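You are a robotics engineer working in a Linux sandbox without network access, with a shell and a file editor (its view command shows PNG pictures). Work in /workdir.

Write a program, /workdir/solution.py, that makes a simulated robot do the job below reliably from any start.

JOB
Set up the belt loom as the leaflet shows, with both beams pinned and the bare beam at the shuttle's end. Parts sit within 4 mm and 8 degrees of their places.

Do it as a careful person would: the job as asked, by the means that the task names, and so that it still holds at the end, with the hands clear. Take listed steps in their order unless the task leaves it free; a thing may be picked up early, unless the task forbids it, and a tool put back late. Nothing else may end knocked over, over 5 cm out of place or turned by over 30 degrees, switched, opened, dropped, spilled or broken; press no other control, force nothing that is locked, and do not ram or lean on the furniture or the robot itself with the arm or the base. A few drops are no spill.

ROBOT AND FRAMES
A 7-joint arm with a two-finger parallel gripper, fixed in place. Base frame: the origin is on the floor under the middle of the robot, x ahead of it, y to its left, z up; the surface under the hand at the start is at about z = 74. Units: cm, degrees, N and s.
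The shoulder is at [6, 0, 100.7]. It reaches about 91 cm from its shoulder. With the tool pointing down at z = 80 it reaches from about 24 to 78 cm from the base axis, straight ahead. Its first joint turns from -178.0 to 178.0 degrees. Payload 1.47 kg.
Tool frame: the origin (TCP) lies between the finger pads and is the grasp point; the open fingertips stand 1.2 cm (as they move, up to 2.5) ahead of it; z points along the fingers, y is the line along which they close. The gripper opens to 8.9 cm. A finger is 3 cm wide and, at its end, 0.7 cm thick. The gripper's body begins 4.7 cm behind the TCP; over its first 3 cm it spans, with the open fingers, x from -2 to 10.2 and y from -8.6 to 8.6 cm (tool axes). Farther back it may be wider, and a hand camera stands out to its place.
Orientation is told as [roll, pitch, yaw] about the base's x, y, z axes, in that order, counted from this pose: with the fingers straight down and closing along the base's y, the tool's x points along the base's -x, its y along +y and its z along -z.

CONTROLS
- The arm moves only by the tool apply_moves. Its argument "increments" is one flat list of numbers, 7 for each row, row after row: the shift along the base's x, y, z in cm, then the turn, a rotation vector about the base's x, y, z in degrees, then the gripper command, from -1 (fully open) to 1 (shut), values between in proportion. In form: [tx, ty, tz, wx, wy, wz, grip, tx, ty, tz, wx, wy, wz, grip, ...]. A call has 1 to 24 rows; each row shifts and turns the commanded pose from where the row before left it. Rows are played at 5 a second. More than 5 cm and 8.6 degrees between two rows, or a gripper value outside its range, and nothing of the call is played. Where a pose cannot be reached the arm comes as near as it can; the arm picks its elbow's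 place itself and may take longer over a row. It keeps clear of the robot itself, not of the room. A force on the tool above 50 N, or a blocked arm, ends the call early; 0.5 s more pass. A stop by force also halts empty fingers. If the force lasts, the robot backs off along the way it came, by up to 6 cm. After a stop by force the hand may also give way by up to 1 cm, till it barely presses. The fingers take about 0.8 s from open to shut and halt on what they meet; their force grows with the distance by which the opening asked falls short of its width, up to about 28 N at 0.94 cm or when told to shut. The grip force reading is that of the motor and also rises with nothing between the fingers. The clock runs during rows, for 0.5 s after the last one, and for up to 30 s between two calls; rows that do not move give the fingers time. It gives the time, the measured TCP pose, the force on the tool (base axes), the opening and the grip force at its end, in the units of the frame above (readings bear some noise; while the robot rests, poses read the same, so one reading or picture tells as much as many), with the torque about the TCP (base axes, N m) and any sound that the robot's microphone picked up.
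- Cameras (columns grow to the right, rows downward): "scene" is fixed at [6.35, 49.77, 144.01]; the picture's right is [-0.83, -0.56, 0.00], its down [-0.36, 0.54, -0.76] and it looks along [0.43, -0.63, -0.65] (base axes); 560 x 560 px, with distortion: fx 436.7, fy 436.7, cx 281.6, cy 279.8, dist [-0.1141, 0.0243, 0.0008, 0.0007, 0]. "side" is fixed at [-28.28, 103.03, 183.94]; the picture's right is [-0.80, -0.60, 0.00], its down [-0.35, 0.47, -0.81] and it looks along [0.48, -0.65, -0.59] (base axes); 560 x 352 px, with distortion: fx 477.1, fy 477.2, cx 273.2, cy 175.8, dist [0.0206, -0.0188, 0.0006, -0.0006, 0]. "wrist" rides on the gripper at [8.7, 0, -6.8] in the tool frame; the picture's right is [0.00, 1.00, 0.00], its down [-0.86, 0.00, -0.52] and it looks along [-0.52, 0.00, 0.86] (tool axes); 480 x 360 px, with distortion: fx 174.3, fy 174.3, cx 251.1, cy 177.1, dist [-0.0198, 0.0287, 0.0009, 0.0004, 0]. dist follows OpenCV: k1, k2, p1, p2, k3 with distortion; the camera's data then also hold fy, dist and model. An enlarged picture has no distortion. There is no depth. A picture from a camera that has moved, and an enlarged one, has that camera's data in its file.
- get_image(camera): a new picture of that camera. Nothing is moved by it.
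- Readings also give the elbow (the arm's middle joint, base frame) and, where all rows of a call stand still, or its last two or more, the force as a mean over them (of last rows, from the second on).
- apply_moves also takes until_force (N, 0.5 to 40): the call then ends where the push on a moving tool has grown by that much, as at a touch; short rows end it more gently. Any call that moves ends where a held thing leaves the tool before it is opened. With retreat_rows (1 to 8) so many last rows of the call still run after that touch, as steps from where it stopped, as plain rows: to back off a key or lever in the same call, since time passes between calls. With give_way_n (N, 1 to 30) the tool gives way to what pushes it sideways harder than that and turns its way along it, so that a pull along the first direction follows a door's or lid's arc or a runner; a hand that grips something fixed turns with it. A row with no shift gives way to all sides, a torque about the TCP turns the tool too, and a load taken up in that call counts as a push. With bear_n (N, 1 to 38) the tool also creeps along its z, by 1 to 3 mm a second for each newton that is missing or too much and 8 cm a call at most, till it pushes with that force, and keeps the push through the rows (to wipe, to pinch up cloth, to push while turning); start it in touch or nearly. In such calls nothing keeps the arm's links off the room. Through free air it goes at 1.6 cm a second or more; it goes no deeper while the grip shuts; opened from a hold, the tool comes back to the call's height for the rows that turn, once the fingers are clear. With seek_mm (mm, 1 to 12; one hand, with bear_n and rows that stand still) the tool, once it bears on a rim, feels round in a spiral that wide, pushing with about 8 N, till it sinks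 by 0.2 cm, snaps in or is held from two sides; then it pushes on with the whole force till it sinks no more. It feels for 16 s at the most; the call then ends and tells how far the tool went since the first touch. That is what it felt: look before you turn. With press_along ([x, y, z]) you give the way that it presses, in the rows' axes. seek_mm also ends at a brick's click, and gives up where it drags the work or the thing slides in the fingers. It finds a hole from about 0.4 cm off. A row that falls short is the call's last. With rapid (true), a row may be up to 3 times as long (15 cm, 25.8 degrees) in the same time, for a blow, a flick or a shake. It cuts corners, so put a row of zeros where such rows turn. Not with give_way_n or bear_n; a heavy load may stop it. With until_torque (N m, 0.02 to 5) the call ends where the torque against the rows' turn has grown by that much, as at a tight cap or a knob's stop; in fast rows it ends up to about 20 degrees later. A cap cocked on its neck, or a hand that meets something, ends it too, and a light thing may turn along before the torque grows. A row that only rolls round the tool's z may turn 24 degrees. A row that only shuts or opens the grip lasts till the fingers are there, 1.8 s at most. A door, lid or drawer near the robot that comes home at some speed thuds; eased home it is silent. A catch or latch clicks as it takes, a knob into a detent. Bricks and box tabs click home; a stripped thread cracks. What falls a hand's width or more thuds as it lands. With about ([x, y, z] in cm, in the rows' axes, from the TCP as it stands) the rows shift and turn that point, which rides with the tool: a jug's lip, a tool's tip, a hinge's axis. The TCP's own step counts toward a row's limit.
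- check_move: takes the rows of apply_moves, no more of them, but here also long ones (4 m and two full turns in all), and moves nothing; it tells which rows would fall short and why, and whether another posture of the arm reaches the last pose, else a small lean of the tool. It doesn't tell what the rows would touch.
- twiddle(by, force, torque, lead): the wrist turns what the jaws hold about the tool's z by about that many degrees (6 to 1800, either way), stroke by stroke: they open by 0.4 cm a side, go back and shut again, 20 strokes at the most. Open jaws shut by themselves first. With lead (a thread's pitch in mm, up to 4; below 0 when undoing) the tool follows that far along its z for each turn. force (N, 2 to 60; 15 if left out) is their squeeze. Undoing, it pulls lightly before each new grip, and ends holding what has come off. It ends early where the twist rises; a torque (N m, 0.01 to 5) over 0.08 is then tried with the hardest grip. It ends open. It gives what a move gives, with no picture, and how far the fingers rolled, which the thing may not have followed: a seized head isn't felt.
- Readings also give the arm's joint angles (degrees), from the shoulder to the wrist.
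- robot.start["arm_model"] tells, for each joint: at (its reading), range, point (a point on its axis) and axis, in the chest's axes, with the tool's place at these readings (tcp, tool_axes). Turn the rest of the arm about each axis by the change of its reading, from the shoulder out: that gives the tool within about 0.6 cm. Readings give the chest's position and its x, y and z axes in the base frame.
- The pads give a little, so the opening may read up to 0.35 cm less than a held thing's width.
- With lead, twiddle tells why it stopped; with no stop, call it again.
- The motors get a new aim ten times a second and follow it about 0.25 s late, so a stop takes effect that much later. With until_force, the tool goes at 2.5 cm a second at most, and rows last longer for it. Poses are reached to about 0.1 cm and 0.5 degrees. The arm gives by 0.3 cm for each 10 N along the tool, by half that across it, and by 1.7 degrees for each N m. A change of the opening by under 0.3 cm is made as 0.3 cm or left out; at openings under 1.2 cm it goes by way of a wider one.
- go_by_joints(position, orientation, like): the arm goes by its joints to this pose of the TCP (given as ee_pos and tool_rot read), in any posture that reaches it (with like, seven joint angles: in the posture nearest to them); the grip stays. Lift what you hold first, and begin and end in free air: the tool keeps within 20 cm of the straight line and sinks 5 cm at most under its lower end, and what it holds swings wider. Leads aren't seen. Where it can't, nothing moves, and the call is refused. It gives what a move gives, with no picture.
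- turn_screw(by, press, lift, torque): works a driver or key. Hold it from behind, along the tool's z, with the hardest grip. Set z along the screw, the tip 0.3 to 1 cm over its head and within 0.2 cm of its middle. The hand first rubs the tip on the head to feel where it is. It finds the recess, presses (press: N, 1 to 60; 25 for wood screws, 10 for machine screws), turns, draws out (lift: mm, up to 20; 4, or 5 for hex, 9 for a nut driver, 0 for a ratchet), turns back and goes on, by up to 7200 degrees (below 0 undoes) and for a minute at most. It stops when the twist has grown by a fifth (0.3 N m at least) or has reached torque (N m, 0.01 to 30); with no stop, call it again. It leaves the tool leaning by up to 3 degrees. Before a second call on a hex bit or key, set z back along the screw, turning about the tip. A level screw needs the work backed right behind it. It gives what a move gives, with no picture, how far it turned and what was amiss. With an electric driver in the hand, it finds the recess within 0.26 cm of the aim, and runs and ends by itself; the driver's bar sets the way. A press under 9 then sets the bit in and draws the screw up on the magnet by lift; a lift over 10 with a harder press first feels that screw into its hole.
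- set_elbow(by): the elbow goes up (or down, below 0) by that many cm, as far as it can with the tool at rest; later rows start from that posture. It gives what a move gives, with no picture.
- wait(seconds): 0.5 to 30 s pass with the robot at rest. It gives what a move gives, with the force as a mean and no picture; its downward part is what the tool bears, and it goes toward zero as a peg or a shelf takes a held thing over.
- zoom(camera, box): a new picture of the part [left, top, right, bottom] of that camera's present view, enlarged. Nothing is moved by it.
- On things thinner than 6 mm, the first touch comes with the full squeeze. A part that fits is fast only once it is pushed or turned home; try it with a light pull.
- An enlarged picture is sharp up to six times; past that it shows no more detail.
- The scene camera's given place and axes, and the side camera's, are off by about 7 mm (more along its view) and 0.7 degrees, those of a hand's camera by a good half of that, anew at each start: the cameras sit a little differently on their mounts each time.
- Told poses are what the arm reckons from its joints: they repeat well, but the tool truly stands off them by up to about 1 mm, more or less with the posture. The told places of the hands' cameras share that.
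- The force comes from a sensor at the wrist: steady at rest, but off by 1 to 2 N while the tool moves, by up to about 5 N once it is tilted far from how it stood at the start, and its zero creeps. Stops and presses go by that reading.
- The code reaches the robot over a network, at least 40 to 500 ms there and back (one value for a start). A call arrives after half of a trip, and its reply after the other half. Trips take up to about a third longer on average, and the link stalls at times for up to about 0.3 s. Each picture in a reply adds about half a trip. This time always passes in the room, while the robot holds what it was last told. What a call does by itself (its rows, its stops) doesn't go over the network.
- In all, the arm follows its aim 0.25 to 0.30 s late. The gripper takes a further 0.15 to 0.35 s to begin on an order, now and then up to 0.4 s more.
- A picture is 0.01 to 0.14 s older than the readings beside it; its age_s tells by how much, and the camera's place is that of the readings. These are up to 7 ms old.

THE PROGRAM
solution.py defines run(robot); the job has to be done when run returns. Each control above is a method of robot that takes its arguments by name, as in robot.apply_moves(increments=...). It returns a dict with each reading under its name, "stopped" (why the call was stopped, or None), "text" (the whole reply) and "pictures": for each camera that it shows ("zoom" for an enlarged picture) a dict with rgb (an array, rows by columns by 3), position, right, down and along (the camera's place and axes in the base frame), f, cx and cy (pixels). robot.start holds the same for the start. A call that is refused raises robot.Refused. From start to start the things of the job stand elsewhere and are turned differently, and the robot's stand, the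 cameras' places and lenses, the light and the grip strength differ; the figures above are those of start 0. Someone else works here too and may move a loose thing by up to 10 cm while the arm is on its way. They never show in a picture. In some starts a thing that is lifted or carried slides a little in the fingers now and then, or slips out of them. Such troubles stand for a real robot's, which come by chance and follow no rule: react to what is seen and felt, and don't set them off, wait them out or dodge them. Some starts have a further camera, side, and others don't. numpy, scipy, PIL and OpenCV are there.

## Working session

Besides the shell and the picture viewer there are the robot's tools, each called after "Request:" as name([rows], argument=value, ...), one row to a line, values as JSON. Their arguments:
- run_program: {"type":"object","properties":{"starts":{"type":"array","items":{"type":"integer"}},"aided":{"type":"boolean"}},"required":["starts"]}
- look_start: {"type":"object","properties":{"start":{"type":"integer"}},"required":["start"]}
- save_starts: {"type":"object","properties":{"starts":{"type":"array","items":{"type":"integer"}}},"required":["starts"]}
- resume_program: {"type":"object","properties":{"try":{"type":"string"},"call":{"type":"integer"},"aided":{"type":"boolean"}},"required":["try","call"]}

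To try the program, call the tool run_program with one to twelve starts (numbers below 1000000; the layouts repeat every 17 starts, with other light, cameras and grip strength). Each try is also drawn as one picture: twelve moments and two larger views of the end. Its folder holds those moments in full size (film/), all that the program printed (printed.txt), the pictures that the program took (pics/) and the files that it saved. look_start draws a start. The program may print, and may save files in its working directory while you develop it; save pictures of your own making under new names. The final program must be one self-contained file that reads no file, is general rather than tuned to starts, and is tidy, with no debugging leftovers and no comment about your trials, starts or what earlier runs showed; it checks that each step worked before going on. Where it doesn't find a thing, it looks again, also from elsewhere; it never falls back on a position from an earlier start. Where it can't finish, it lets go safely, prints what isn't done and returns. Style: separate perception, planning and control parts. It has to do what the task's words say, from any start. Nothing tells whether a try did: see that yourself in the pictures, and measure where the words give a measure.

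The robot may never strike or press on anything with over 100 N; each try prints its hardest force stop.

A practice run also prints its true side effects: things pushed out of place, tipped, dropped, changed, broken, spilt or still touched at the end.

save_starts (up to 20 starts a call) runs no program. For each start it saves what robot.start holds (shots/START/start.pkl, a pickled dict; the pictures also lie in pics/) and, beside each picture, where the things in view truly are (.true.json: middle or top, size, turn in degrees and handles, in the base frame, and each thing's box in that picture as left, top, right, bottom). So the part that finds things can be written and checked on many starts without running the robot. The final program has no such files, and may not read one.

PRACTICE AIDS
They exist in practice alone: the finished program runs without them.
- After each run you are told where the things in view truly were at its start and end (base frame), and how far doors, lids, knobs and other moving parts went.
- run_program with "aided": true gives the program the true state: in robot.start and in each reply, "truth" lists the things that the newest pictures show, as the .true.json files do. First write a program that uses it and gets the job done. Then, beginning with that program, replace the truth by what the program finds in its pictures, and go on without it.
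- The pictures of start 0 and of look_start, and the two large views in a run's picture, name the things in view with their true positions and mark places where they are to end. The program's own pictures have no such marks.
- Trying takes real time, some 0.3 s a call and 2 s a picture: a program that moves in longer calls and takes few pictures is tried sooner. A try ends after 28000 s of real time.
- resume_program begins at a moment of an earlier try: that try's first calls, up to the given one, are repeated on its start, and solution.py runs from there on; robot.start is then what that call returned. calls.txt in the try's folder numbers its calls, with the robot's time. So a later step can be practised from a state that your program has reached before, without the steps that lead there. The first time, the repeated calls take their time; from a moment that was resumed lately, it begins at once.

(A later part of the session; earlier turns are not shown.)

View /tmp/a.png

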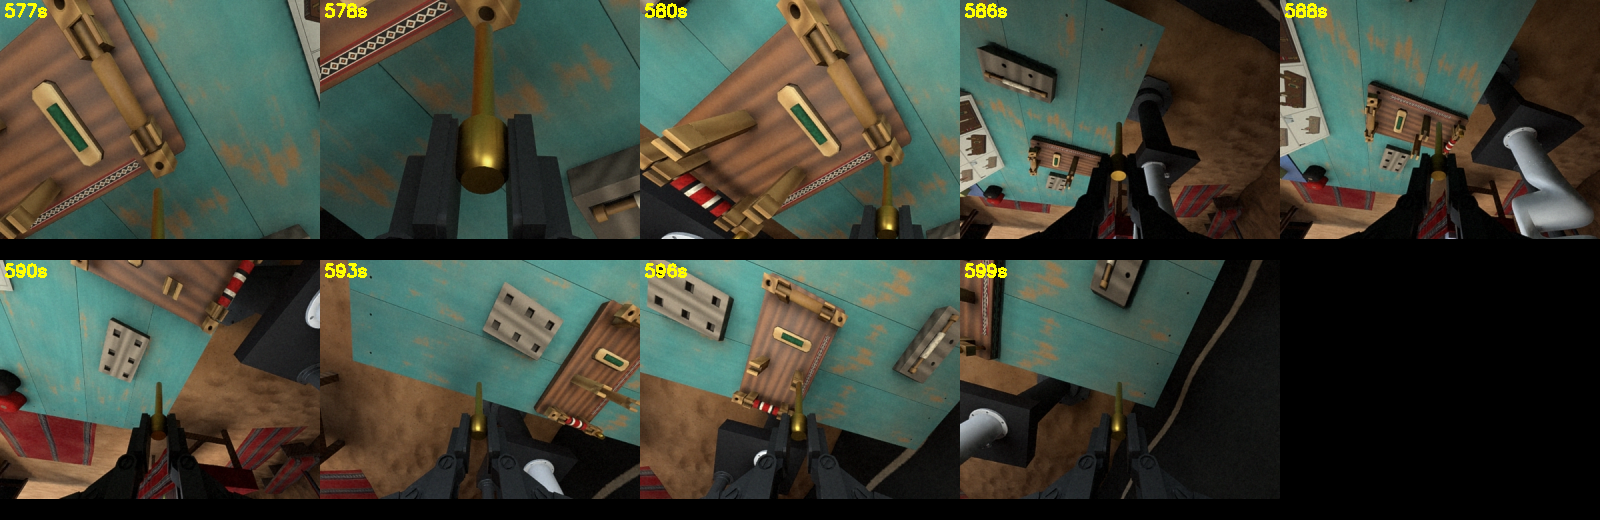

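View /tmp/b.png

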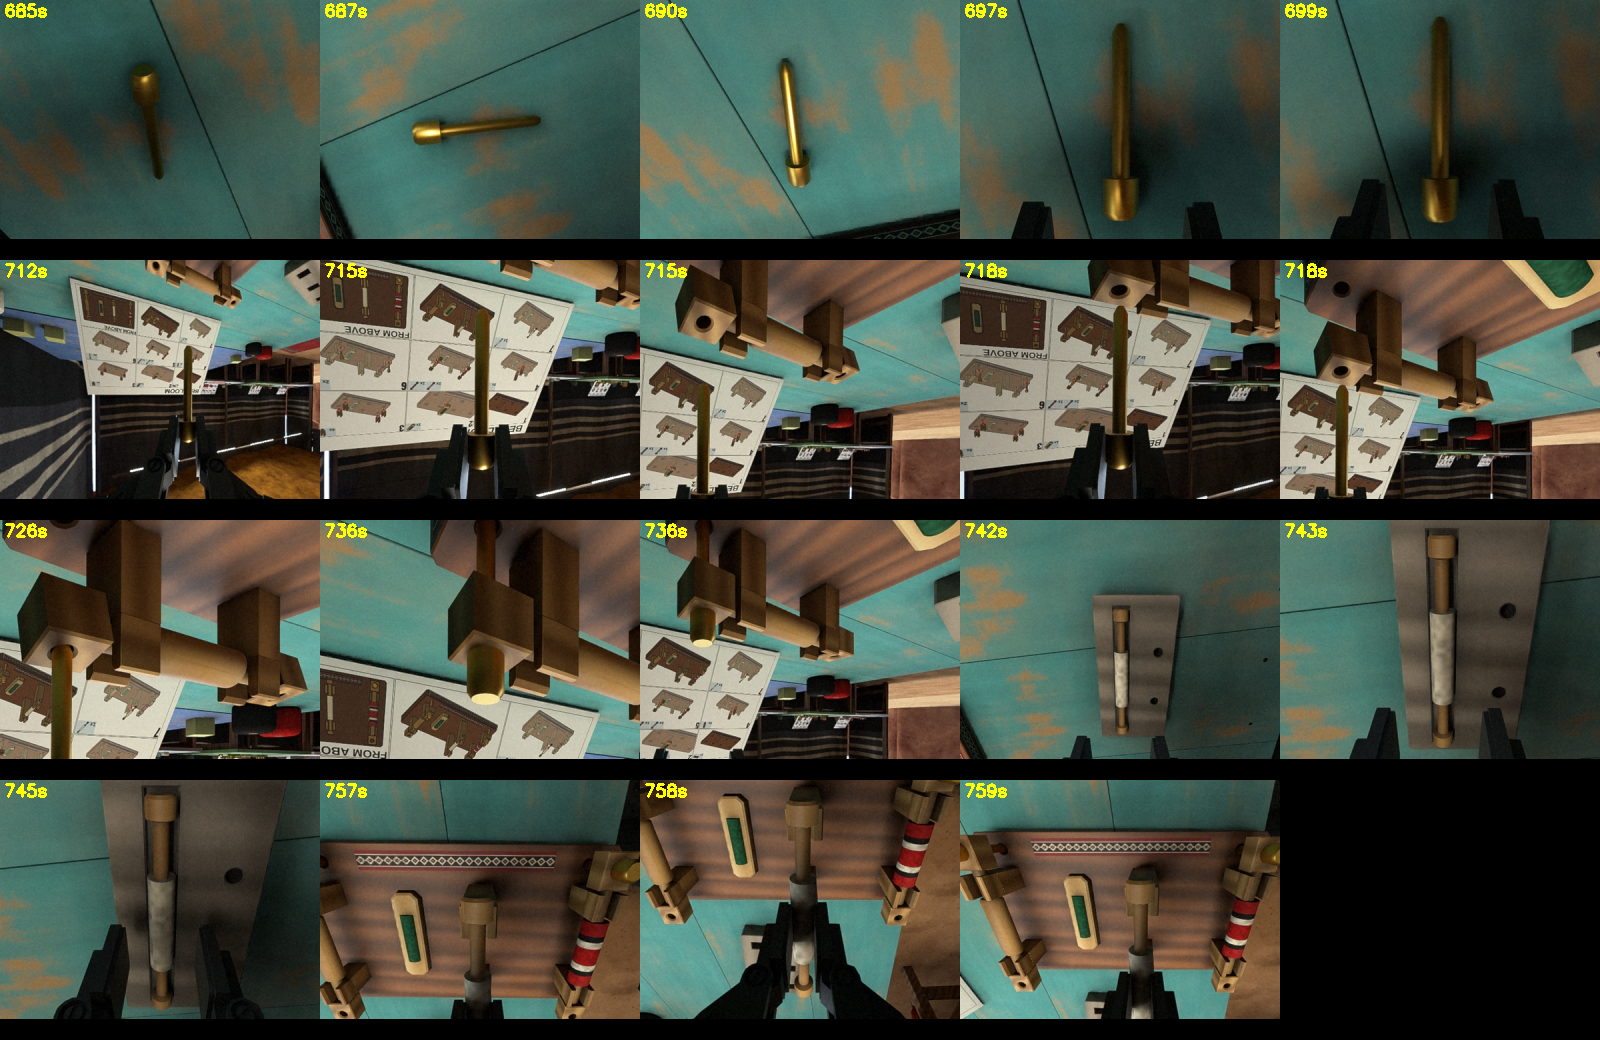

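```bash
cd /workdir && wc -l src/*.py && sed -n 1,430p src/40_control.py
```

```text
   227 src/00_head.py
   236 src/10_kit.py
   811 src/20_perception.py
   454 src/30_planning.py
   473 src/40_control.py
  2201 total

# ======================================================================================
# Control
# ======================================================================================

class Setback(Exception):
    """A step did not go as planned."""


class Arm:
    """Moves the tool and the fingers, and takes pictures with the hand camera."""

    FULL_OPENING = 8.88

    def __init__(self, robot):
        self.robot, self.reading = robot, robot.start
        self.linkage = Linkage(robot.start)
        self.grip = -1.0
        self.camera = Camera(robot.start['pictures']['wrist'], self.tool)

    @property
    def tool(self):
        turn = Rotation.from_euler('xyz', self.reading['tool_rot'], degrees=True)
        return frame(self.reading['ee_pos'], turn.as_rotvec(degrees=True)) @ FINGERS_DOWN

    @property
    def width(self):
        return round(self.reading['width'], 1)

    @property
    def hand(self):
        return Body(fingers(self.width), self.tool)

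    def play(self, steps, **options):
        """Play rows of steps. Tells whether all of them ran."""
        for first in range(0, len(steps), 24):
            rows = [float(value) for step in steps[first:first + 24] for value in (*step, self.grip)]
            self.reading = self.robot.apply_moves(increments=rows, **options)
            if self.reading['stopped']:
                note('stopped', self.reading['stopped'][8:60], self.reading['force'], self.tool)  # DEV
                return False
        return True

    def move(self, pose, pace=3.0, **options):
        """Go straight to a pose, at so many centimetres a row."""
        step = difference(pose, self.tool)
        count = int(max(length(step[:3]) / pace, length(step[3:]) / 7)) + 1
        return self.play([step / count] * count, **options)

    def settle(self, pose, tolerance=0.03):
        """Go to a pose, correcting for the friction in the joints until the tool stands over it."""
        for _ in range(8):
            self.move(pose, 0.5)
            if length(difference(pose, self.tool)[:2]) < tolerance:
                break
        note('settle', _, difference(self.tool, pose))  # DEV

    def bear_down(self, **options):
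        self.play(np.zeros((2, 6)), bear_n=7, press_along=[0, 0, -1], **options)

    def swing(self, pose, splits=3):
        """Go to a pose by the joints. Tells whether the tool got there.

        A way that is refused is halved. Its smallest pieces are gone straight, as the arm then
        steers its elbow round the robot's own body.
        """
        start, end = self.linkage.posture(self.tool), self.linkage.posture(pose)
        if end is None:
            raise Setback('a pose is out of reach')
        turn = Rotation.from_matrix((pose @ FINGERS_DOWN.T)[:3, :3]).as_euler('xyz', degrees=True)
        try:
            self.reading = self.robot.go_by_joints(position=pose[:3, 3].tolist(), orientation=turn.tolist(),
                                                   like=end.tolist())
        except self.robot.Refused:
            note('detour', splits)  # DEV
            if not splits or start is None:
                return self.move(pose, 1.5)
            halfway = self.linkage.forward((start + end) / 2)[0]
            return self.swing(halfway, splits - 1) and self.swing(pose, splits - 1)
        if self.reading['stopped']: note('swing stopped', self.reading['stopped'])  # DEV
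        return not self.reading['stopped']

    def open_to(self, width):
        self.grip = float(np.clip(1 - 2 * width / self.FULL_OPENING, -1, 1))
        self.play([np.zeros(6)])

    def look(self, points=None):
        """A view of the points, or else of all that lies in front of the fingers."""
        if points is None:
            points = carry(self.tool, np.array([[16, -26, 26], [16, 26, 26], [-22, 0, 26]]))
        reply = self.robot.zoom(camera='wrist', box=self.camera.box_round(points, self.tool))
        return View(self.camera, reply['pictures']['zoom'], [self.hand])


class Job:
    """Builds the loom part by part, checking each step and looking round afresh after a setback."""

    PATIENCE = 28
    SHIFTS = ((0, 0), (-0.08, 0), (0.08, 0), (-0.2, 0), (0.2, 0), (0, 0.1), (0, -0.1))

    def __init__(self, robot):
        self.arm, self.bench = Arm(robot), Bench()
        self.planner = Planner(self.arm.linkage, self.bench)
        self.troubles = (Setback, robot.Refused)
        self.surveys = self.fumbles = self.effort = 0
        self.unsure = True
        self.calibrated = self.just_surveyed = False
        self.held = self.grip = None

    # Getting about

    def carried(self):
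        """The held part, at its present pose."""
        self.held.pose = self.arm.tool @ inverse(self.grip.pose)
        return self.held

    def load(self):
        """Points on the hand and on what it holds, in the tool's frame."""
        points = hand_points(self.arm.width)
        if self.held:
            points = np.vstack([points, carry(inverse(self.grip.pose), self.held.shape.skin[0])])
        return points

    def check_hold(self):
        if self.held and self.arm.width < self.grip.width - 0.6:
            name, self.held = self.held.kind.name, None
            raise Setback(f'the {name} slipped out of the fingers')

    def insist(self, arrived):
        self.check_hold()
        if not arrived:
            raise Setback('the arm was stopped on its way')

    def reach(self, pose, pace, **options):
        """Go straight to a pose for work, making sure that the tool gets there."""
        self.insist(self.arm.move(pose, pace, **options))
        if apart(pose, self.arm.tool) > 1:
            self.planner.missed_poses.append(pose)
            raise Setback('the arm fell short of a pose')
        if apart(pose, self.arm.tool) > 0.4: note('short', difference(self.arm.tool, pose))  # DEV

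    def cross(self, pose):
        """Go up, and across above everything to a place over the pose."""
        lifted, over = self.planner.route(self.arm.tool, pose, self.load())
        if apart(lifted, self.arm.tool) > 0.5:
            self.insist(self.arm.move(lifted))
        self.insist(self.arm.swing(over))

    def rise(self):
        self.arm.move(raised(self.arm.tool, np.clip(CRUISE + 5 - self.arm.tool[2, 3], 0, HOVER)), 1.5)

    # Looking

    def look_at(self, *bodies):
        return self.arm.look(np.vstack([body.corners for body in bodies]))

    def views_from(self, poses, points=None):
        if not self.held:
            self.arm.open_to(self.arm.FULL_OPENING)
        views = []
        for pose in poses:
            self.cross(pose)
            if apart(pose, self.arm.tool) > 1:
                self.insist(self.arm.move(pose))
            views.append(self.arm.look(points))
            if self.held:
                views[-1].ignore(Body(self.held.kind, self.carried().pose))
        return views

    def loom_views(self):
        base = self.bench.base
        return self.views_from(self.planner.viewpoints(base.centre + 3 * UP, self.load()),
                               np.vstack([base.corners, base.corners + 6 * UP]))

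    def views_round(self, spot, reach):
        return self.views_from(self.planner.viewpoints(spot, self.load()),
                               spot + reach * np.vstack([np.eye(3), -np.eye(3)]))

    def search(self, views, spot, reach):
        for lead in self.bench.search(views, self.held, spot, reach) if views else ():
            close_views = self.views_round(lead.centre, lead.shape.radius + 3)
            if close_views:
                self.bench.examine(lead, close_views)

    def survey(self):
        """Look over the whole table; then, while a part is missing, closely at one patch after another."""
        views = self.views_from(survey_poses(self.surveys))
        self.surveys += 1
        if not self.calibrated and self.bench.calibrate(views):
            self.calibrated = self.bench.calibrate(self.loom_views() + views)
        if self.calibrated:
            self.bench.review(views)
            self.search(views, np.zeros(3), 100)
        show('survey', views, self.bench.bodies, [])  # DEV
        if not self.bench.all(BASE):
            raise Setback('the base was not found')
        for spot in self.bench.patches(21):
            if not set(self.bench.missing(self.held)) & set(PARTS):
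                break
            self.effort += 0.3
            views = self.views_round(spot, 17)
            self.search(views, spot, 18)
            note('patch', spot, len(views), [kind.name for kind in self.bench.missing(self.held)])  # DEV
            if views: show('patch', views, self.bench.bodies, [])  # DEV
        self.just_surveyed = True

    def approach(self, pose, height):
        """Go to a height over the pose, if a look from above shows nothing new round it."""
        self.cross(raised(pose, height))
        surveyed, self.just_surveyed = self.just_surveyed, False
        if not surveyed:
            spot = pose[:3, 3] * (1 - UP) + TABLE_TOP * UP
            view = self.arm.look(spot + np.c_[circle(14), np.zeros(24)])
            if self.held:
                view.ignore(self.carried())
            if self.bench.stranger_near(spot, view):
                show('stranger', [view], self.bench.bodies, [])  # DEV
                raise Setback('something on the table has been moved')
        self.reach(raised(pose, height), 2.0)

    # Picking

    def close_in(self, plan):
        """Come down over the part, looking on the way. Gives the pose to grip it at, if the plan holds."""
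        part, grip = plan.part, plan.grip
        planned = part.pose @ grip.pose
        tips = carry(planned, hand_points(self.arm.width))[:, 2].min()
        above = min(part.corners[:, 2].max() + 0.8 - tips, HOVER - 1)
        for height, options in ((above, {'pace': 1.5}), (0.5, {'pace': 0.5, 'until_force': 5})):
            if not self.bench.inspect(part, part.pose @ part.kind.lookalikes, [self.look_at(part)]):
                self.bench.refute(part)
                raise Setback(f'the {part.kind.name} is not where it was seen')
            part.pose = part.kind.twin_nearest(part.pose, planned @ inverse(grip.pose))
            tool = part.pose @ grip.pose
            if apart(tool, planned) > 1.2 or part in self.bench.fitted():
                return None
            self.reach(raised(tool, height), **options)
        return tool

    def pick(self, plan):
        """Take up the plan's part. Tells whether it did; if not, the part lies otherwise than it seemed."""
        part, grip = plan.part, plan.grip
        self.arm.open_to(grip.width + plan.pick_slack)
        self.approach(part.pose @ grip.pose, HOVER)
        self.planner.failed_styles[grip.style] += 1
        tool = self.close_in(plan)
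        if tool is None:
            self.rise()
            return False
        self.arm.settle(raised(tool, 0.5), 0.08)
        if not self.arm.move(tool, 0.15, until_force=4):
            self.arm.move(raised(self.arm.tool, 0.08))
        note('at pick', difference(self.arm.tool, tool)[:3], self.arm.reading['force'])  # DEV
        self.arm.open_to(0)
        note('shut', self.arm.reading['width'], self.arm.reading['force'])  # DEV
        if abs(self.arm.width - grip.width) > 0.4:
            self.arm.open_to(max(self.arm.width, grip.width) + plan.pick_slack)
            self.bench.refute(part)
            raise Setback(f'the fingers did not get the {part.kind.name}')
        self.bench.take(part)
        miss = (inverse(tool) @ self.arm.tool)[:3, 3]
        self.held, self.grip = part, grip._replace(pose=grip.pose @ frame(miss * (1, 0, 1)))
        self.fumbles = 0
        self.planner.failed_styles.clear()
        self.insist(self.arm.move(raised(self.arm.tool, 3.5), 0.7))
        return True

    def drag(self, plan):
        """Press lightly on a part with the shut fingertips, and draw it along."""
        self.arm.open_to(0)
        self.approach(plan.tool, HOVER)
        self.bench.refute(plan.part)
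        self.reach(raised(plan.tool, 0.8), 0.7, until_force=4)
        self.arm.settle(raised(plan.tool, 0.8), 0.08)
        if not self.arm.move(raised(plan.tool, -0.7), 0.15, until_force=2):
            self.arm.play([np.r_[plan.shift / 10, 0, 0, 0]] * 10, bear_n=4, press_along=[0, 0, -1])
        note('dragged', difference(self.arm.tool, plan.tool)[:3], self.arm.reading['force'])  # DEV
        self.unsure = True

    # Placing

    def beam_under(self, pin_seat):
        """The beam that a pin goes through, and its berth."""
        berth = min((berth for berth in LOOM if berth.kind in BEAMS),
                    key=lambda berth: length((self.bench.base.pose @ berth.pose - pin_seat)[:3, 3]))
        if not self.bench.occupant(berth):
            raise Setback(f'the {berth.kind.name} is out of its place')
        return self.bench.occupant(berth), berth

    def sight(self, plan):
        """Fit the loom and the held part in the same views.

        Gives two poses of the tool: the one over which the part enters, and the one that seats it.
        """
        part, goal = self.carried(), plan.goal
        views = [self.arm.look(np.vstack([part.corners + UP, part.corners - 2 * UP]))]
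        if not fit_held(part, views[0], self.arm.hand):
            show('sight', views, self.bench.bodies + [part], [])  # DEV
            raise Setback(f'the {part.kind.name} cannot be made out between the fingers')
        self.grip = self.grip._replace(pose=inverse(part.pose) @ self.arm.tool)
        offset = np.zeros(3)
        if plan.berth:
            views.append(self.look_at(self.bench.base))
            if not self.bench.refit_base(views, [part]):
                raise Setback('the base is no longer where it was')
            goal = self.bench.seat(plan.berth, goal)
        if plan.berth and part.kind is PIN:
            if not self.bench.inspect_seated(*self.beam_under(goal), views, [part]):
                raise Setback('a beam is out of its slots')
            beam, _ = self.beam_under(goal)
            offset = min((carry(beam.pose, np.array([0, y, 1.2])) - goal[:3, 3] for y in (-7.8, 7.8)), key=length)
        show('sight', views, self.bench.bodies + [part], [])  # DEV
        note('sight', difference(part.pose, goal), offset)  # DEV
        return frame(offset * (1 - UP)) @ goal @ self.grip.pose, goal @ self.grip.pose

    def beam_tipped(self, plan):
        """Whether the pin has pushed the beam's end down instead of entering its hole."""
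        beam, berth = self.beam_under(plan.goal)
        return not self.bench.inspect_seated(beam, berth, [self.look_at(beam)], [self.carried()])

    def lower(self, plan, entering, seated):
        """Lower the held part into its berth by feel. Tells whether it went in."""
        arm, kind, lowest = self.arm, self.held.kind, releasing(seated, plan.berth)
        entry = HANDLING[kind].entry
        home = lowest[2, 3] + PLAY[kind][2]
        arm.settle(raised(entering, entry + 0.25))
        going = arm.move(raised(entering, entry - 0.35), 0.12, until_force=8)
        note('entered', going, difference(arm.tool, entering)[:3], arm.reading['force'])  # DEV
        if going and kind is PIN:
            going = not self.beam_tipped(plan) and arm.move(raised(seated, entry - 1.5), 0.2, until_force=8)
        if going:
            arm.move(lowest if kind is PIN else raised(lowest, -0.15), 0.25, until_force=6)
        self.check_hold()
        for options in ({}, {'seek_mm': 3}):
            if kind in POSTS and home < arm.tool[2, 3] < home + entry:
                arm.bear_down(**options)
                note('seek' if options else 'bear', difference(arm.tool, seated)[:3])  # DEV
                self.check_hold()
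        note('lowered', difference(arm.tool, seated)[:3], arm.reading['force'])  # DEV
        return arm.tool[2, 3] < home

    def insert(self, plan, entering):
        """Try until the part goes in: each miss is followed by a try where the chamfer pushed it to."""
        for shift in self.SHIFTS:
            offset = self.arm.tool[:3, :2] @ shift * (1 - UP)
            for _ in range(2):
                self.reach(raised(entering, HANDLING[self.held.kind].entry + 0.8), 0.7)
                entering, seated = self.sight(plan)
                if self.lower(plan, frame(offset) @ entering, frame(offset) @ seated):
                    return
                offset = np.clip(difference(self.arm.tool, entering)[:3], -0.3, 0.3) * (1 - UP)
        raise Setback(f'the {self.held.kind.name} does not go in')

    def let_go(self, slack):
        self.bench.bodies.append(self.carried())
        self.held = None
        self.arm.open_to(self.grip.width + slack)
        self.arm.move(raised(self.arm.tool, HOVER), 1.5)

    def set_aside(self):
        """Put the held part down by feel alone, on bare table if that can be reached."""
        goal = self.planner.blind_goal()
        with contextlib.suppress(*self.troubles):
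            self.cross(raised(goal, 2 * self.held.shape.radius))
        if self.held:
            self.arm.move(raised(self.arm.tool, goal[2, 3] - self.arm.tool[2, 3]), 0.5, until_force=4)
            self.let_go(3.0)

    def check(self, plan):
        part = plan.part
        views = [self.look_at(part)]
        if plan.berth:
            views.append(self.look_at(self.bench.base))
            seen = self.bench.refit_base(views) and self.bench.inspect_seated(part, plan.berth, views)
        else:
            seen = self.bench.inspect(part, [plan.goal, part.pose], views)
        note('check', inverse(self.bench.base.pose) @ part.pose)  # DEV
        if not seen:
            self.bench.bodies.remove(part)
            raise Setback(f'the {part.kind.name} is not where it was put')

    def place(self, plan):
        """Put the held part in its place, unless it has slid so far that a new plan is needed."""
        planned = plan.goal @ self.grip.pose
        self.approach(planned, 3.5 + (HANDLING[self.held.kind].entry if plan.berth else 0))
        entering, seated = self.sight(plan)
        if apart(seated, planned) > 0.6:
            return
        if plan.berth:
            self.insert(plan, entering)
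        else:
            self.reach(raised(seated, 0.6), 0.5, until_force=6)
            self.arm.move(raised(seated, -0.3), 0.12, until_force=3)
        self.let_go(plan.place_slack)
        self.check(plan)

    # The whole job

    def step(self):
        if self.held:
            plan = self.planner.onward(self.carried(), self.grip)
        else:
            plan = self.planner.next_move(self.fumbles)
        if plan is NO_PLAN:
            for part in itertools.filterfalse(self.bench.berthed, self.bench.loose()) if not self.held else ():
                self.bench.refute(part)
            raise Setback(f'no way was found to fit the {self.planner.due_berths()[0].kind.name}')
        if isinstance(plan, Drag): note('==== plan drag', plan.part.kind.name, plan.cost, plan.tool, plan.shift)  # DEV
        else: note('==== plan', plan.part.kind.name, plan.cost, plan.part.pose @ plan.grip.pose, plan.goal @ plan.grip.pose, plan.pick_slack, plan.place_slack, bool(plan.berth))  # DEV
        if isinstance(plan, Drag):
            self.drag(plan)
        elif self.held or self.pick(plan):
            self.place(plan)

    def confirm(self):
        """Look at the finished loom from three sides. Tells whether every part is in its place."""
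        views = self.loom_views()
        if not self.bench.refit_base(views):
            raise Setback('the base is no longer where it was')
        for berth in LOOM:
            part = self.bench.occupant(berth)
            if part and not self.bench.inspect_seated(part, berth, views):
                self.bench.bodies.remove(part)
                raise Setback(f'a {part.kind.name} is out of its place')
            note('final', berth.kind.name, part and difference(inverse(self.bench.seat(berth, part.pose)) @ part.pose, np.eye(4)))  # DEV
        return not self.bench.open_berths()

    def take_stock(self):
        """Get clear and look round. A part that would not go in twice is put down, to be taken anew."""
        self.rise()
```

```bash
cd /workdir && sed -n 430,900p src/40_control.py
```

```text
        self.rise()
        self.fumbles += 1
        if self.held and self.fumbles > 2:
            self.set_aside()
        self.survey()
        self.unsure = False

    def work(self):
        """Build the loom. Raises the last setback if no headway is made for too long."""
        best, last = 0, Setback('no headway was made')
        while self.effort < self.PATIENCE:
            self.effort += 1
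            try:
                if self.unsure:
                    self.take_stock()
                if self.held or self.bench.open_berths():
                    self.step()
                elif self.confirm():
                    return
            except self.troubles as trouble:
                note('SETBACK', trouble)  # DEV
                self.unsure, last = True, trouble
            if len(self.bench.fitted()) > best:
                best, self.effort = len(self.bench.fitted()), 0
        raise last

    def give_up(self, reason):
        """Put down what is held, get clear and tell what is not done."""
        undone = Counter(berth.kind.name for berth in self.bench.open_berths())
        with contextlib.suppress(*self.troubles):
            self.rise()
            if self.held:
                self.set_aside()
        print(f'The loom is not finished ({reason}). Not seen in place:',
              ', '.join(f'{count} x {name}' for name, count in undone.items()) or 'the last check failed')


def run(robot):
    job = Job(robot)
    try:
        job.work()
    except Exception as trouble:
        traceback.print_exc(file=_log)  # DEV
        job.give_up(trouble)
```

```bash
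cd /workdir && sed -n 330,811p src/20_perception.py
```

```text
        shown, _ = view.showing(carry(pose, shape.points[seen]), [], 150)
        if len(shown) < 10:
            continue
        points, spans = shape.points[seen[shown]], shape.spans[seen[shown]]
        pixels, depths = view.project(carry(pose, points))
        along = view.project(carry(pose, points + spans))[0] - pixels
        directions = np.round(np.arctan2(along[:, 0], -along[:, 1]) * 8 / np.pi).astype(int) % 8
        weights = plainness[shown] * length(along) * depths ** 2
        pixels = view.project((carry(pose, points) + shifts[:, None]).reshape(-1, 3))[0]
        columns, rows = np.clip(pixels + 0.5, 0, view.size - 1).astype(int).T.reshape(2, len(shifts), -1)
        scores = maps[directions, rows, columns] @ weights / weights.sum()
        for _ in range(2):
            found.append((scores.max(), frame(shifts[scores.argmax()]) @ pose))
            scores[length(shifts - shifts[scores.argmax()]) < 0.4] = 0
    return [pose for _, pose in sorted(found, key=lambda entry: -entry[0])[:count]]


def edge_support(body, views, screens):
    """The share of the body's edges that the views show where they should be."""
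    found, expected = 0.0, 20.0
    for view in views:
        trace = Trace(body, view, screens, 0.04)
        if trace.count:
            offsets, clearness = trace.nearest_edges()
            found += trace.weights @ (np.sqrt(clearness) * np.exp(-2 * (offsets / trace.reach) ** 2))
            expected += trace.weights.sum()
    return found / expected


def colour_support(body, views, screens):
    """The share of the body's surface that shows in the right colour, for its worst material."""
    points, materials = body.shape.skin
    points = carry(body.pose, points)
    found, expected = np.zeros((2, len(points)))
    for view in views:
        shown, _ = view.showing(points, {body, *screens}, 500)
        found[shown] += view.materials_at(points[shown]) & materials[shown] > 0
        expected[shown] += 1
    doubt = 1 + 0.02 * expected.sum()
    return min((found[materials == material].sum() + doubt) / (expected[materials == material].sum() + doubt)
               for material in body.shape.materials)


def hole_support(beam, views, screens):
    """Whether the faces of a beam's ends that should show holes do, and the others not (-1 to 1)."""
    rings = np.c_[np.vstack([circle(0.25), circle(0.85)]), np.zeros(48)]
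    found, expected = 0.0, 0.05
    for view, roll, y in itertools.product(views, range(0, 360, 90), (-7.8, 7.8)):
        face = beam.pose @ frame(turn=(0, roll, 0)) @ frame((0, y, 1.2))
        weight = face[:3, 2] @ unit(view.true_pose[:3, 3] - face[:3, 3]) - 0.5
        if weight > 0 and len(view.showing(carry(face, rings), screens, 100)[0]) == len(rings):
            middle, rim = np.log(view.sample(view.rgb, carry(face, rings)) + 4.0).reshape(2, -1).mean(axis=1)
            found += weight * np.clip(2 * (rim - middle) - 1, -1, 1) * (-1 if roll % 180 else 1)
            expected += weight
    return found / expected


def support(body, views, screens):
    return edge_support(body, views, screens) * np.sqrt(colour_support(body, views, screens))


@lru_cache(maxsize=None)
def probes(shape):
    """Points just inside and just outside of a shape's edges."""
    depth = 0.35 if shape.radius < 9.5 else 1.2
    chosen = np.random.default_rng(0).permutation(np.flatnonzero(~shape.on_rim))
    points, outward = shape.points[chosen], unit(sum(shape.faces)[chosen])
    inner, outer = points - depth * outward, points + (depth + 0.6) * outward
    plain = [solid for solid in shape.solids if solid.material != ANY]
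    usable = (shape.gap(outer) > 0.5) & (np.min([solid.gap(points) for solid in plain], axis=0) < 0.01)
    return inner[usable][:160], outer[usable][:160]


def berth_poses(kind, stands):
    """The poses of all places that the stands have for a kind, whichever way round they are."""
    return [stand.pose @ way @ berth.pose for stand in stands for way in stand.kind.lookalikes
            for berth in RACKED + LOOM if berth.stand is stand.kind and berth.kind is kind]


def table_top(views):
    """Points all over the table's top, and those of them at which its paint shows."""
    ground = Volume.CORNER + Volume.CELL * np.argwhere(np.ones((*Volume.CELLS[:2], 1))) + 0.25 * UP
    painted = (sum(view.materials_at(ground) & PAINT > 0 for view in views) >= 2).reshape(Volume.CELLS[:2])
    patches, _ = ndimage.label(ndimage.binary_opening(painted, iterations=2))
    top = np.uint8((patches > 0) & (np.bincount(patches.ravel())[patches] > 1000))
    if top.any():
        top = cv2.erode(cv2.fillConvexPoly(top, cv2.convexHull(cv2.findNonZero(top)), 1), None, iterations=2)
    return ground[top.ravel() > 0], ground[cv2.erode(painted & top, None).ravel() > 0]


class Volume:
    """The space over some ground through which no view sees the table's paint."""

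    CELL = 0.5
    CORNER = np.array([0.0, -90.0, TABLE_TOP - 0.25])
    CELLS = (240, 360, 72)
    STRIDES = np.array([CELLS[1] * CELLS[2], CELLS[2], 1])

    def __init__(self, views, ground, height, known=()):
        layers = []
        for level in np.arange(self.CELL / 2, height, self.CELL):
            points = ground + level * UP
            for view in views:
                points = points[view.materials_at(points) & PAINT == 0]
            layers.append(points)
        self.points = np.vstack(layers)
        self.seen = np.column_stack([view.materials_at(self.points) for view in views])
        self.explain(known)

    def explain(self, bodies):
        """Take away what the bodies account for."""
        for body in bodies:
            left = length(self.points - body.centre) > body.shape.radius + 1
            left[~left] = body.gap(self.points[~left]) > 0.1
            self.points, self.seen = self.points[left], self.seen[left]

    def shares(self, materials):
        """For each point, the share of the views that see one of the materials there."""
        looks = np.count_nonzero(self.seen, axis=1)
        return np.count_nonzero(self.seen & materials, axis=1) / np.maximum(looks, 3)

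    def index(self, offsets):
        return np.round(offsets / self.CELL).astype(int) @ self.STRIDES

    def evidence(self, kind):
        """A function that rates a pose of this kind, when shifted sideways by each of some spots."""
        cells = np.zeros(np.prod(self.CELLS), np.float32)
        cells.put(self.index(self.points - self.CORNER), self.shares(kind.palette) ** 2, mode='clip')

        def rate(pose, spots=np.zeros((1, 3)), thinning=1):
            inside, outside = (
                cells.take(self.index(spots)[:, None] + self.index(carry(pose, points[::thinning]) - self.CORNER),
                           mode='clip').mean(axis=1) for points in probes(kind.shape))
            return inside - outside

        return rate

    def guesses(self, kind, stands):
        """Scores and poses at which a thing of this kind could rest, best first."""
        rate = self.evidence(kind)
        found = [(1.35 * rate(pose)[0], pose) for pose in berth_poses(kind, stands)]
        for rest in kind.rests:
            core = kind.shape.solids[-1 if rest[2, 2] < -0.5 else 0]
            likely = self.points[self.shares(core.material) > 0.3]
            surfaces = np.full(len(likely), TABLE_TOP)
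            for stand in stands:
                surfaces[stand.underlies(likely)] = stand.centre[2] + stand.shape.corners[:, 2].max()
            for surface in np.unique(surfaces):
                lying = raised(rest, kind.resting(rest, surface))
                anchor = carry(lying, core.centre)
                spots = likely[(surfaces == surface) & (abs(likely[:, 2] - anchor[2]) <= self.CELL / 2)] * (1 - UP)
                for yaw in range(0, 360, 6):
                    found += self.peaks(rate, yawed(yaw) @ frame(anchor * (UP - 1)) @ lying, spots)
        return sorted(found, key=lambda guess: -guess[0])

    def leaning_guesses(self, kind):
        """The same for a part that has come to rest at any angle, against something else."""
        rate, core = self.evidence(kind), kind.shape.solids[0]
        merit = self.shares(core.material) + 2 * self.shares(kind.palette)
        likely, merit = self.points[merit > 1.4], merit[merit > 1.4]
        _, tiles, bulk = np.unique(likely[:, :2] // 6, axis=0, return_inverse=True, return_counts=True)
        spots = likely[np.argsort(bulk[tiles.ravel()] / 1000 - merit)[:4000]] - self.CORNER * UP
        found = []
        for turn in Rotation.random(1500, random_state=0).as_rotvec(degrees=True):
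            found += self.peaks(rate, frame(self.CORNER * UP, turn) @ frame(-core.centre), spots)
        return sorted(found, key=lambda guess: -guess[0])

    @staticmethod
    def peaks(rate, pose, spots):
        spots = spots[np.argsort(-rate(pose, spots, 8))[:60]]
        scores = rate(pose, spots)
        while len(scores) and scores.max() > 0.1:
            spot = spots[scores.argmax()]
            yield scores.max(), frame(spot) @ pose
            scores[length(spots - spot) < 2.5] = 0


# The support at which a fit is worth a closer look, may be believed, or is beyond doubt.
FAINT, CREDIBLE, SURE = 0.25, 0.36, 0.57
RESTING = (0.3, 0.3, 0.06, 0.5, 0.5, 7.0)
LEANING = (0.3, 0.3, 0.3, 7.0, 7.0, 7.0)


def best_fit(kind, poses, views, screens, spread=RESTING):
    """Fit a thing of this kind from each of the poses; give the one that the views bear out best.

    In doubt it is an upright one, or the first.
    """
    def merit(body):
        holes = hole_support(body, views, screens) if kind in BEAMS else 0
        return body.support * (1 + 0.15 * holes) + 0.03 * body.pose[2, 2] + 0.02 * (body is bodies[0])

    bodies = [Body(kind, pose) for pose in poses]
    for body in bodies:
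        for _ in range(2 if spread is LEANING else 1):
            Fit(views, {body: spread}, screens).search(1.2).refine(0.5, 0.25, 0.12, 0.06)
        body.pose = max(body.pose @ kind.twins, key=lambda twin: twin[2, 1] + twin[2, 2])
        sunk = kind in PARTS and body.corners[:, 2].min() < TABLE_TOP - 0.35
        body.support = 0.0 if sunk else support(body, views, screens)
        note('guess', kind.name, body.pose, body.support)  # DEV
    return max(bodies, key=merit)


def plausible(body, views, known):
    """Whether the body is not inside a known one, nor mostly hidden, nor afloat in the air."""
    points = carry(body.pose, probes(body.shape)[0])
    shown, whole = (sum(len(view.showing(points, screens, 60)[0]) for view in views) for screens in (known, []))
    skin = carry(body.pose, body.shape.skin[0])
    gaps = [other.gap(skin).min() for other in known if body.near(other)]
    return not body.clashes(known) and shown > 0.25 * whole and min([skin[:, 2].min() - TABLE_TOP, *gaps]) < 0.7


def find(kind, count, guesses, views, known, spread=RESTING):
    """Bodies of this kind at the likeliest spots, best first; the search ends when so many are sure."""
    found = []
    while guesses and len(found) < count + 6 and sum(body.support > SURE for body in found) < count:
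        top_score, top_pose = guesses[0]
        if Body(kind, top_pose).clashes(known, 0.3):
            guesses = guesses[1:]
            continue
        near = [length(pose[:2, 3] - top_pose[:2, 3]) < 0.6 * kind.shape.radius for _, pose in guesses]
        rivals = []
        for score, pose in itertools.compress(guesses, near):
            if len(rivals) == 8 or (rivals and score < 0.6 * top_score):
                break
            if all(kind.mismatch(pose, other)[1] > 20 or abs(pose[2, 3] - other[2, 3]) > 0.5
                   for other in rivals):
                rivals.append(pose)
        body = best_fit(kind, rivals, views, known, spread)
        if spread is LEANING:
            body = best_fit(kind, body.pose @ kind.lookalikes, views, known, spread)
        note('spot', kind.name, top_score, len(rivals), body.pose, body.support)  # DEV
        body.support *= kind not in PARTS or plausible(body, views, known)
        found.append(body)
        guesses = list(itertools.compress(guesses, np.logical_not(near)))
        if body.support > 0.4:
            guesses = [guess for guess in guesses if not Body(kind, guess[1]).clashes([body])]
    return sorted(found, key=lambda body: -body.support)


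def spread_about(pivot, body, spread):
    """The ways in which a body may be off, given along and about the axes of another pose."""
    axes = pivot[:3, :3]
    swing = np.radians(np.cross(axes.T, body.centre - pivot[:3, 3])).T
    return np.block([[axes, swing], [np.zeros((3, 3)), axes]]) * spread


def levelled(body):
    """The body's pose, set flat on the table."""
    yaw = np.degrees(np.arctan2(body.pose[1, 0], body.pose[0, 0]))
    return frame((*body.centre[:2], body.kind.resting(np.eye(4))), (0, 0, yaw))


def fit_held(part, view, hand):
    """Fit a part between the fingers, where it may have slid. Tells whether it was made out."""
    pads = hand.pose @ frame((0, 0, 1.5))

    def fitted(pose, slide):
        body = Body(part.kind, pose)
        spread = spread_about(pads, body, (slide, 0.1, slide, 0.7, 10 * slide, 0.7))
        Fit([view], {body: spread}).refine(0.25, 0.15, 0.08, 0.04, 0.04)
        body.support = edge_support(body, [view], []) * (body.gap(carry(hand.pose, PALM)).min() > -0.3)
        return body

    best = unmoved = fitted(part.pose, 0.08)
    for slide, twists, margin in ((1.0, np.linspace(-8, 8, 13), 0.02), (2.6, np.linspace(-50, 50, 55), 0.08)):
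        steps = np.arange(-slide, slide, 0.1)
        shifts = np.array(list(itertools.product(steps, [0], steps))) @ pads[:3, :3].T
        turns = [pads @ frame(turn=(0, twist, 0)) @ inverse(pads) @ unmoved.pose for twist in twists]
        slid = max((fitted(pose, 0.4) for pose in scan(part.shape, view, turns, shifts)),
                   key=lambda body: body.support, default=unmoved)
        note('held', difference(inverse(hand.pose) @ unmoved.pose, inverse(hand.pose) @ part.pose), unmoved.support, difference(inverse(hand.pose) @ slid.pose, inverse(hand.pose) @ part.pose)[::2], slid.support)  # DEV
        if slid.support > best.support + margin:
            best = slid
        if best.support > 0.6 and length(best.centre - part.centre) < 0.3:
            break
    if best.support > 0.52:
        part.pose = best.pose
    return best.support > 0.52


class Bench:
    """What is known of the things on the table."""

    def __init__(self):
        self.bodies, self.refuted = [], []
        self.table = self.paint = np.zeros((0, 3))
        self.untouched, self.last_taken = True, np.zeros(3)

    def all(self, *kinds):
        return [body for body in self.bodies if body.kind in kinds]

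    def besides(self, body):
        return [other for other in self.bodies if other is not body]

    def missing(self, held):
        """How many things of each kind are neither known on the table nor held."""
        return Counter({kind: kind.count for kind in KINDS}) - Counter(
            body.kind for body in (*self.bodies, held) if body)

    @property
    def base(self):
        return self.all(BASE)[0]

    def seat(self, berth, like):
        """The pose of a part in a berth of the loom, turned most like a given pose."""
        return berth.kind.twin_nearest(self.base.pose @ berth.pose, like)

    def occupant(self, berth):
        """The part that sits properly in a berth of the loom."""
        for body in self.all(berth.kind) if self.all(BASE) else []:
            offset = difference(inverse(self.seat(berth, body.pose)) @ body.pose, np.eye(4))
            if np.all(abs(offset) < PLAY[body.kind]):
                return body
        return None

    def fitted(self):
        return [part for part in map(self.occupant, LOOM) if part]

    def loose(self):
        fitted = self.fitted()
        return [part for part in self.all(*PARTS) if part not in fitted]

    def open_berths(self):
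        return [berth for berth in LOOM if not self.occupant(berth)]

    def calibrate(self, views):
        """Fit the camera's seat on its mount to the base. Tells whether the base was found."""
        camera = views[0].camera
        if not self.bodies:
            camera.balance(views)
            self.bodies = find(BASE, 1, Volume(views, table_top(views)[0], 6).guesses(BASE, []), views, [])[:1]
        for base in self.bodies:
            base.pose = levelled(base)
            spreads = {base: (1, 1, 0.01, 0.01, 0.01, 3), camera: (0.4, 0.4, 1, 0.4, 0.4, 0.4)}
            Fit(views, spreads).refine(2, 1.5, 1, 0.7, 0.5, 0.3, 0.2, 0.1, 0.05)
            note('calibrate', camera.pose, base.pose, support(base, views, []))  # DEV
        self.bodies = [base for base in self.bodies if support(base, views, []) > 0.5]
        return bool(self.bodies)

    def review(self, views):
        """Map the table anew, and keep only the things that are still where they were."""
        table, self.paint = table_top(views)
        self.table = max(table, self.table, key=len)
        loom = self.all(BASE) + self.fitted()
        if loom:
            self.refit_base(views)
        for body in self.bodies:
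            if body not in loom:
                Fit(views, {body: RESTING}, self.bodies).refine(0.25, 0.12, 0.06)
        note('kept', [(body.kind.name[:5], support(body, views, self.bodies)) for body in self.bodies])  # DEV
        needed = {body: 0.42 if body in loom else 0.3 if self.berthed(body) else 0.5 for body in self.bodies}
        self.bodies = [body for body in self.bodies if support(body, views, self.bodies) > needed[body]]

    def berthed(self, body):
        return any(np.all(np.less(body.kind.mismatch(pose, body.pose), (0.5, 20)))
                   for pose in berth_poses(body.kind, self.all(*STANDS)))

    def take(self, part):
        self.bodies.remove(part)
        self.untouched, self.last_taken = False, part.centre

    def refute(self, part):
        """Forget a part, and want a closer look before believing it to be there again."""
        self.bodies.remove(part)
        self.refuted.append(part)

    def trusts(self, body):
        """Whether a body seen from afar can do without a closer look."""
        if any(other.kind is body.kind and length(other.centre - body.centre) < 1.5 for other in self.refuted):
            return False
        if body.kind not in PARTS:
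            return body.support > CREDIBLE
        laid_out = self.untouched and apart(body.pose, levelled(body)) < 0.5
        needed = 0.45 if self.berthed(body) else SURE if laid_out else 1
        return body.support > needed and not body.clashes(self.bodies)

    def sift(self, found, held):
        """Add the missing bodies that can be trusted, and give the parts that need a closer look."""
        for body in sorted(found, key=lambda body: -body.support):
            if body.support > FAINT and body.kind in self.missing(held):
                note('found', body.kind.name, body.pose, body.support)  # DEV
                if self.trusts(body):
                    self.bodies.append(body)
                elif body.kind in PARTS and not body.clashes(self.bodies):
                    yield body

    def search(self, views, held, middle, reach):
        """Search round a spot for the missing things, giving the parts that need a closer look one by one."""
        low = Volume(views, self.table_round(middle, reach), 15, self.bodies)
        for kind, count in self.missing(held).items():
            volume = low
            if kind is LEAFLET:
                ground = np.unique(np.vstack([self.table, self.table + (15, 0, 0)]), axis=0)
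                volume = Volume(views, ground, 27, self.bodies)
            found = find(kind, count, volume.guesses(kind, self.all(*STANDS)), views, self.bodies)
            weak = [body for body in found if body.support < 0.45 and kind in PARTS]
            yield from self.sift([body for body in found if body not in weak], held)
            if kind in PARTS and kind in self.missing(held):
                low.explain(self.all(kind))
                leaning = find(kind, 1, low.leaning_guesses(kind), views, self.bodies, LEANING)
                yield from self.sift(weak + leaning, held)
            low.explain(self.all(kind))
        for base in self.all(BASE):
            base.pose = max(base.pose @ BASE.lookalikes, key=self.count_fitted)

    def table_round(self, middle, reach):
        return self.table[length((self.table - middle)[:, :2]) < reach]

    def patches(self, spacing):
        """Spots that cover the table within reach, beginning where a part was last taken up."""
        ground = self.table_round(np.zeros(3), 85)
        _, tiles, sizes = np.unique((ground - ground.min(axis=0)) // spacing, axis=0,
                                    return_inverse=True, return_counts=True)
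        spots = [ground[tiles.ravel() == tile].mean(axis=0) for tile in np.flatnonzero(sizes > 200)]
        return sorted(spots, key=lambda spot: length(spot - self.last_taken))

    def examine(self, lead, views):
        """Search close views for a part in any pose near a lead, and add it if it is there."""
        kind, reach = lead.kind, lead.shape.radius + 4
        volume = Volume(views, self.table_round(lead.centre, reach), 15, self.bodies)
        resting = find(kind, 1, volume.guesses(kind, self.all(*STANDS)), views, self.bodies)
        found = [*resting, best_fit(kind, lead.pose @ kind.lookalikes, views, self.bodies, LEANING)]
        if max(body.support for body in found) < 0.65:
            found += find(kind, 1, volume.leaning_guesses(kind), views, self.bodies, LEANING)
        for body in found:
            body.support *= length(body.centre - lead.centre) < reach and plausible(body, views, self.bodies)
        best = max(found, key=lambda body: body.support + 0.06 * (body in resting))
        note('examine', kind.name, lead.pose, lead.support, best.pose, best.support, edge_support(best, views, self.bodies))  # DEV
        show('examine', views, [best, lead], self.bodies)  # DEV
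        if best.support > CREDIBLE and edge_support(best, views, self.bodies) > 0.52:
            self.bodies.append(best)

    def count_fitted(self, base_pose):
        """How many parts are in their places with the base at that pose: they tell which way round it is."""
        self.base.pose = base_pose
        return len(self.fitted())

    def stranger_near(self, point, view):
        """Whether something now hides table that was bare, close to the point."""
        known = cv2.dilate(view.silhouette(self.bodies + view.screens), np.ones((19, 19)))
        things = (view.materials & (OAK | WALNUT | GREY | RED) > 0) & (known == 0)
        things = cv2.morphologyEx(np.uint8(things), cv2.MORPH_OPEN, np.ones((7, 7)))
        area = view.sample(things, self.paint[length((self.paint - point)[:, :2]) < 14]).sum() * Volume.CELL ** 2
        note('stranger', area)  # DEV
        return area > 4

    def inspect(self, part, poses, views, screens=(), spread=(0.2, 0.2, 0.06, 0.5, 0.5, 4.0)):
        """Fit a part afresh to close views, from each of the poses. Tells whether it is there."""
        screens = [*self.besides(part), *screens]
        best = best_fit(part.kind, poses, views, screens, spread)
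        edges = edge_support(best, views, screens)
        note('inspect', part.kind.name, best.pose, difference(best.pose, part.pose), best.support, edges)  # DEV
        show('inspect', views, [best], screens)  # DEV
        there = edges > (0.5 if best.support > CREDIBLE else 0.7 if best.support else 1)
        if there:
            part.pose = best.pose
        return there

    def inspect_seated(self, part, berth, views, screens=()):
        """The same for a part that should be in a berth."""
        seat = self.seat(berth, part.pose)
        rolls = (0, *np.outer((9, 18, 27, 40), (-1, 1)).flat) if part.kind in BEAMS else (0,)
        spread = spread_about(seat, Body(part.kind, seat), np.minimum(np.divide(PLAY[part.kind], 3), 4))
        poses = [*(seat @ frame(turn=(0, roll, 0)) for roll in rolls), part.pose]
        there = self.inspect(part, poses, views, screens, spread)
        if there and part.kind in BEAMS and hole_support(part, views, [*self.besides(part), *screens]) < -0.5:
            part.pose = part.pose @ frame(turn=(0, 90, 0))
        return there

    def refit_base(self, views, screens=()):
        """Fit the base afresh, together with the parts in it. Tells whether it is there."""
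        base, fitted = self.base, self.fitted()
        screens, before = [*self.bodies, *screens], base.pose
        fit = Fit(views, {base: (0.15, 0.15, 0.08, 0.04, 0.04, 0.2)}, screens,
                  [part for part in fitted if part.kind in (SHUTTLE, *POSTS)])
        fit.priors = [levelled(base)]
        fit.search(0.5).refine(0.2, 0.1, 0.05, 0.05)
        for part in set(fitted) - set(fit.riders):
            part.pose = base.pose @ inverse(before) @ part.pose
        note('base', difference(base.pose, before), support(base, views, screens))  # DEV
        return support(base, views, screens) > 0.42
```

```bash
cd /workdir && cat build.py dev/tail.py dev/drop.py dev/e.sh dev/l.sh; cat dev/ed.py
```

```text
import glob,sys
s=''.join(open(f).read() for f in sorted(glob.glob('/workdir/src/*.py')))
if 'final' in sys.argv: s=''.join(l for l in s.splitlines(True) if not l.rstrip().endswith('# DEV'))
else:
    s+=open('/workdir/dev/tail.py').read()
    for a in sys.argv[1:]: s+=open(a).read()
open('/workdir/solution.py','w').write(s); compile(s,'solution.py','exec'); print(len(s.splitlines()),'lines')

# ---- dev
import os,time,pickle,warnings,traceback
warnings.filterwarnings('ignore',message='Gimbal')
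cv2.setNumThreads(1)
_log=open('log.txt','w'); _S={'n':0,'job':None,'t0':time.time()}; os.makedirs('dbg',exist_ok=True)
def fmt(a):
    if isinstance(a,np.ndarray) and a.shape==(4,4): return '[%.2f %.2f %.2f|%.1f %.1f %.1f]'%(*a[:3,3],*Rotation.from_matrix(a[:3,:3]).as_euler('xyz',degrees=True))
    if isinstance(a,(float,np.floating)) or (isinstance(a,np.ndarray) and a.ndim==0): return '%.2f'%a
    if isinstance(a,(np.ndarray,tuple,list)): return '('+' '.join(fmt(x) for x in a)+')'
    return str(a)
def note(tag,*a):
    j=_S['job']; print('%.0f'%(j.arm.reading['t'] if j else 0),tag,*map(fmt,a),file=_log,flush=True)
def show(tag,views,bodies,screens):
    _S['n']+=1; note('show',_S['n'],tag); cam=views[0].camera
    pk=lambda bs:[(b.kind.name if b.kind.name!='fingers' else _S['job'].arm.width,b.pose) for b in bs]
    pickle.dump(dict(views=[(cv2.imencode('.jpg',v.rgb,[1,97,cv2.IMWRITE_JPEG_SAMPLING_FACTOR,cv2.IMWRITE_JPEG_SAMPLING_FACTOR_444])[1],v.focal,v.middle,v.pose) for v in views],vs=[pk(v.screens) for v in views],cam=(cam.pose,cam.paint),bodies=pk(bodies),screens=pk(screens),tool=_S['job'].arm.tool),open('dbg/%03d_%s.pkl'%(_S['n'],tag),'wb'))
_init=Job.__init__
def _i(s,r): _init(s,r); _S['job']=s
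Job.__init__=_i
_run=run
class _Spy:
    def __init__(s,r): s.r=r; s.seen=list(r.start.get('truth') or [])
    def __getattr__(s,n): return getattr(s.r,n)
    def zoom(s,**k):
        a=s.r.zoom(**k); j=_S['job']
        for t in a.get('truth') or []:
            if j.held and t['name'].endswith(j.held.kind.name) and length(j.carried().centre-t['centre'])<3:
                note('truth-held',j.arm.tool[:3,:3].T@(t['centre']-j.held.centre),t['tilt']); continue
            if not any(t['name']==u['name'] and length(np.subtract(t['centre'],u['centre']))<.25 for u in s.seen):
                s.seen.append(t); note('truth',t['name'],t['centre'],t['yaw'],t['tilt'])
        return a
def run(robot):
    try: _run(_Spy(robot))
    except Exception: traceback.print_exc(file=_log); print(traceback.format_exc()[-300:])
    note('END real %.0f cpu %.0f'%(time.time()-_S['t0'],time.process_time()))
# practice only: drop some parts on the way
_cross=Job.cross; _D={}
def cross(self,pose):
    arm=self.arm
    if not _D:
        _D['rg']=np.random.default_rng(int(abs(sum(arm.robot.start['pictures']['wrist']['position']))*1e4)+int(arm.robot.start['pictures']['wrist']['f']*100))
        _D['k']=[PARTS[i] for i in _D['rg'].choice(7,4,replace=False,p=np.array([1,1,1.2,1,1.3,1.3,1.7])/8.5)]
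    rg=_D['rg']
    if self.held and self.held.kind in _D['k'] and self.fumbles==0 and rg.random()<1/max(1,len(self.planner.due_berths())):
        _D['k'].remove(self.held.kind)
        lifted,over=self.planner.route(arm.tool,pose,self.load()); f=rg.uniform(-.2,1.1); L=arm.linkage
        if f>0:
            arm.move(lifted); p=L.forward(L.posture(lifted)*(1-min(f,1))+L.posture(over)*min(f,1))[0]; _cross(self,p)
        v=np.r_[unit(over[:2,3]-lifted[:2,3])*rg.uniform(0,1.5),.3,rg.normal(size=2)*3,0].clip(-5,5)
        note('DROP',self.held.kind.name,f)
        arm.grip=1-2*(arm.width+1.5)/8.88; arm.play([v]*4); arm.open_to(0); self.check_hold()
    _cross(self,pose)
Job.cross=cross
#!/bin/bash
# events of a run
W=${W:-150} /workdir/dev/l.sh $1 ${2:-0} ${3:-99999} 'DROP\|SETB\|truth \|plan\| examine .*\[\|END\|Error' | grep -v 'yarn cake\|leaflet\|rack'
#!/bin/bash
# l.sh RUN t0 t1 [grep pattern]
awk -v a=$2 -v b=$3 '$1>=a && $1<=b' /workdir/runs/$1/log.txt | grep -a "${4:-.}" | grep -v " settle \| stopped " | cut -c1-${W:-135}
def sub(f,a,b,n=1):
    f='/workdir/'+f; s=open(f).read(); assert s.count(a)>=1,('missing',a[:60]); assert n!=1 or s.count(a)==1,('many',a[:60]); open(f,'w').write(s.replace(a,b))
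def span(f,a,z,b):
    f='/workdir/'+f; s=open(f).read(); i=s.index(a); j=s.index(z,i+1) if z else len(s); open(f,'w').write(s[:i]+b+s[j:])
H,K,P,PL,C='src/00_head.py','src/10_kit.py','src/20_perception.py','src/30_planning.py','src/40_control.py'
```

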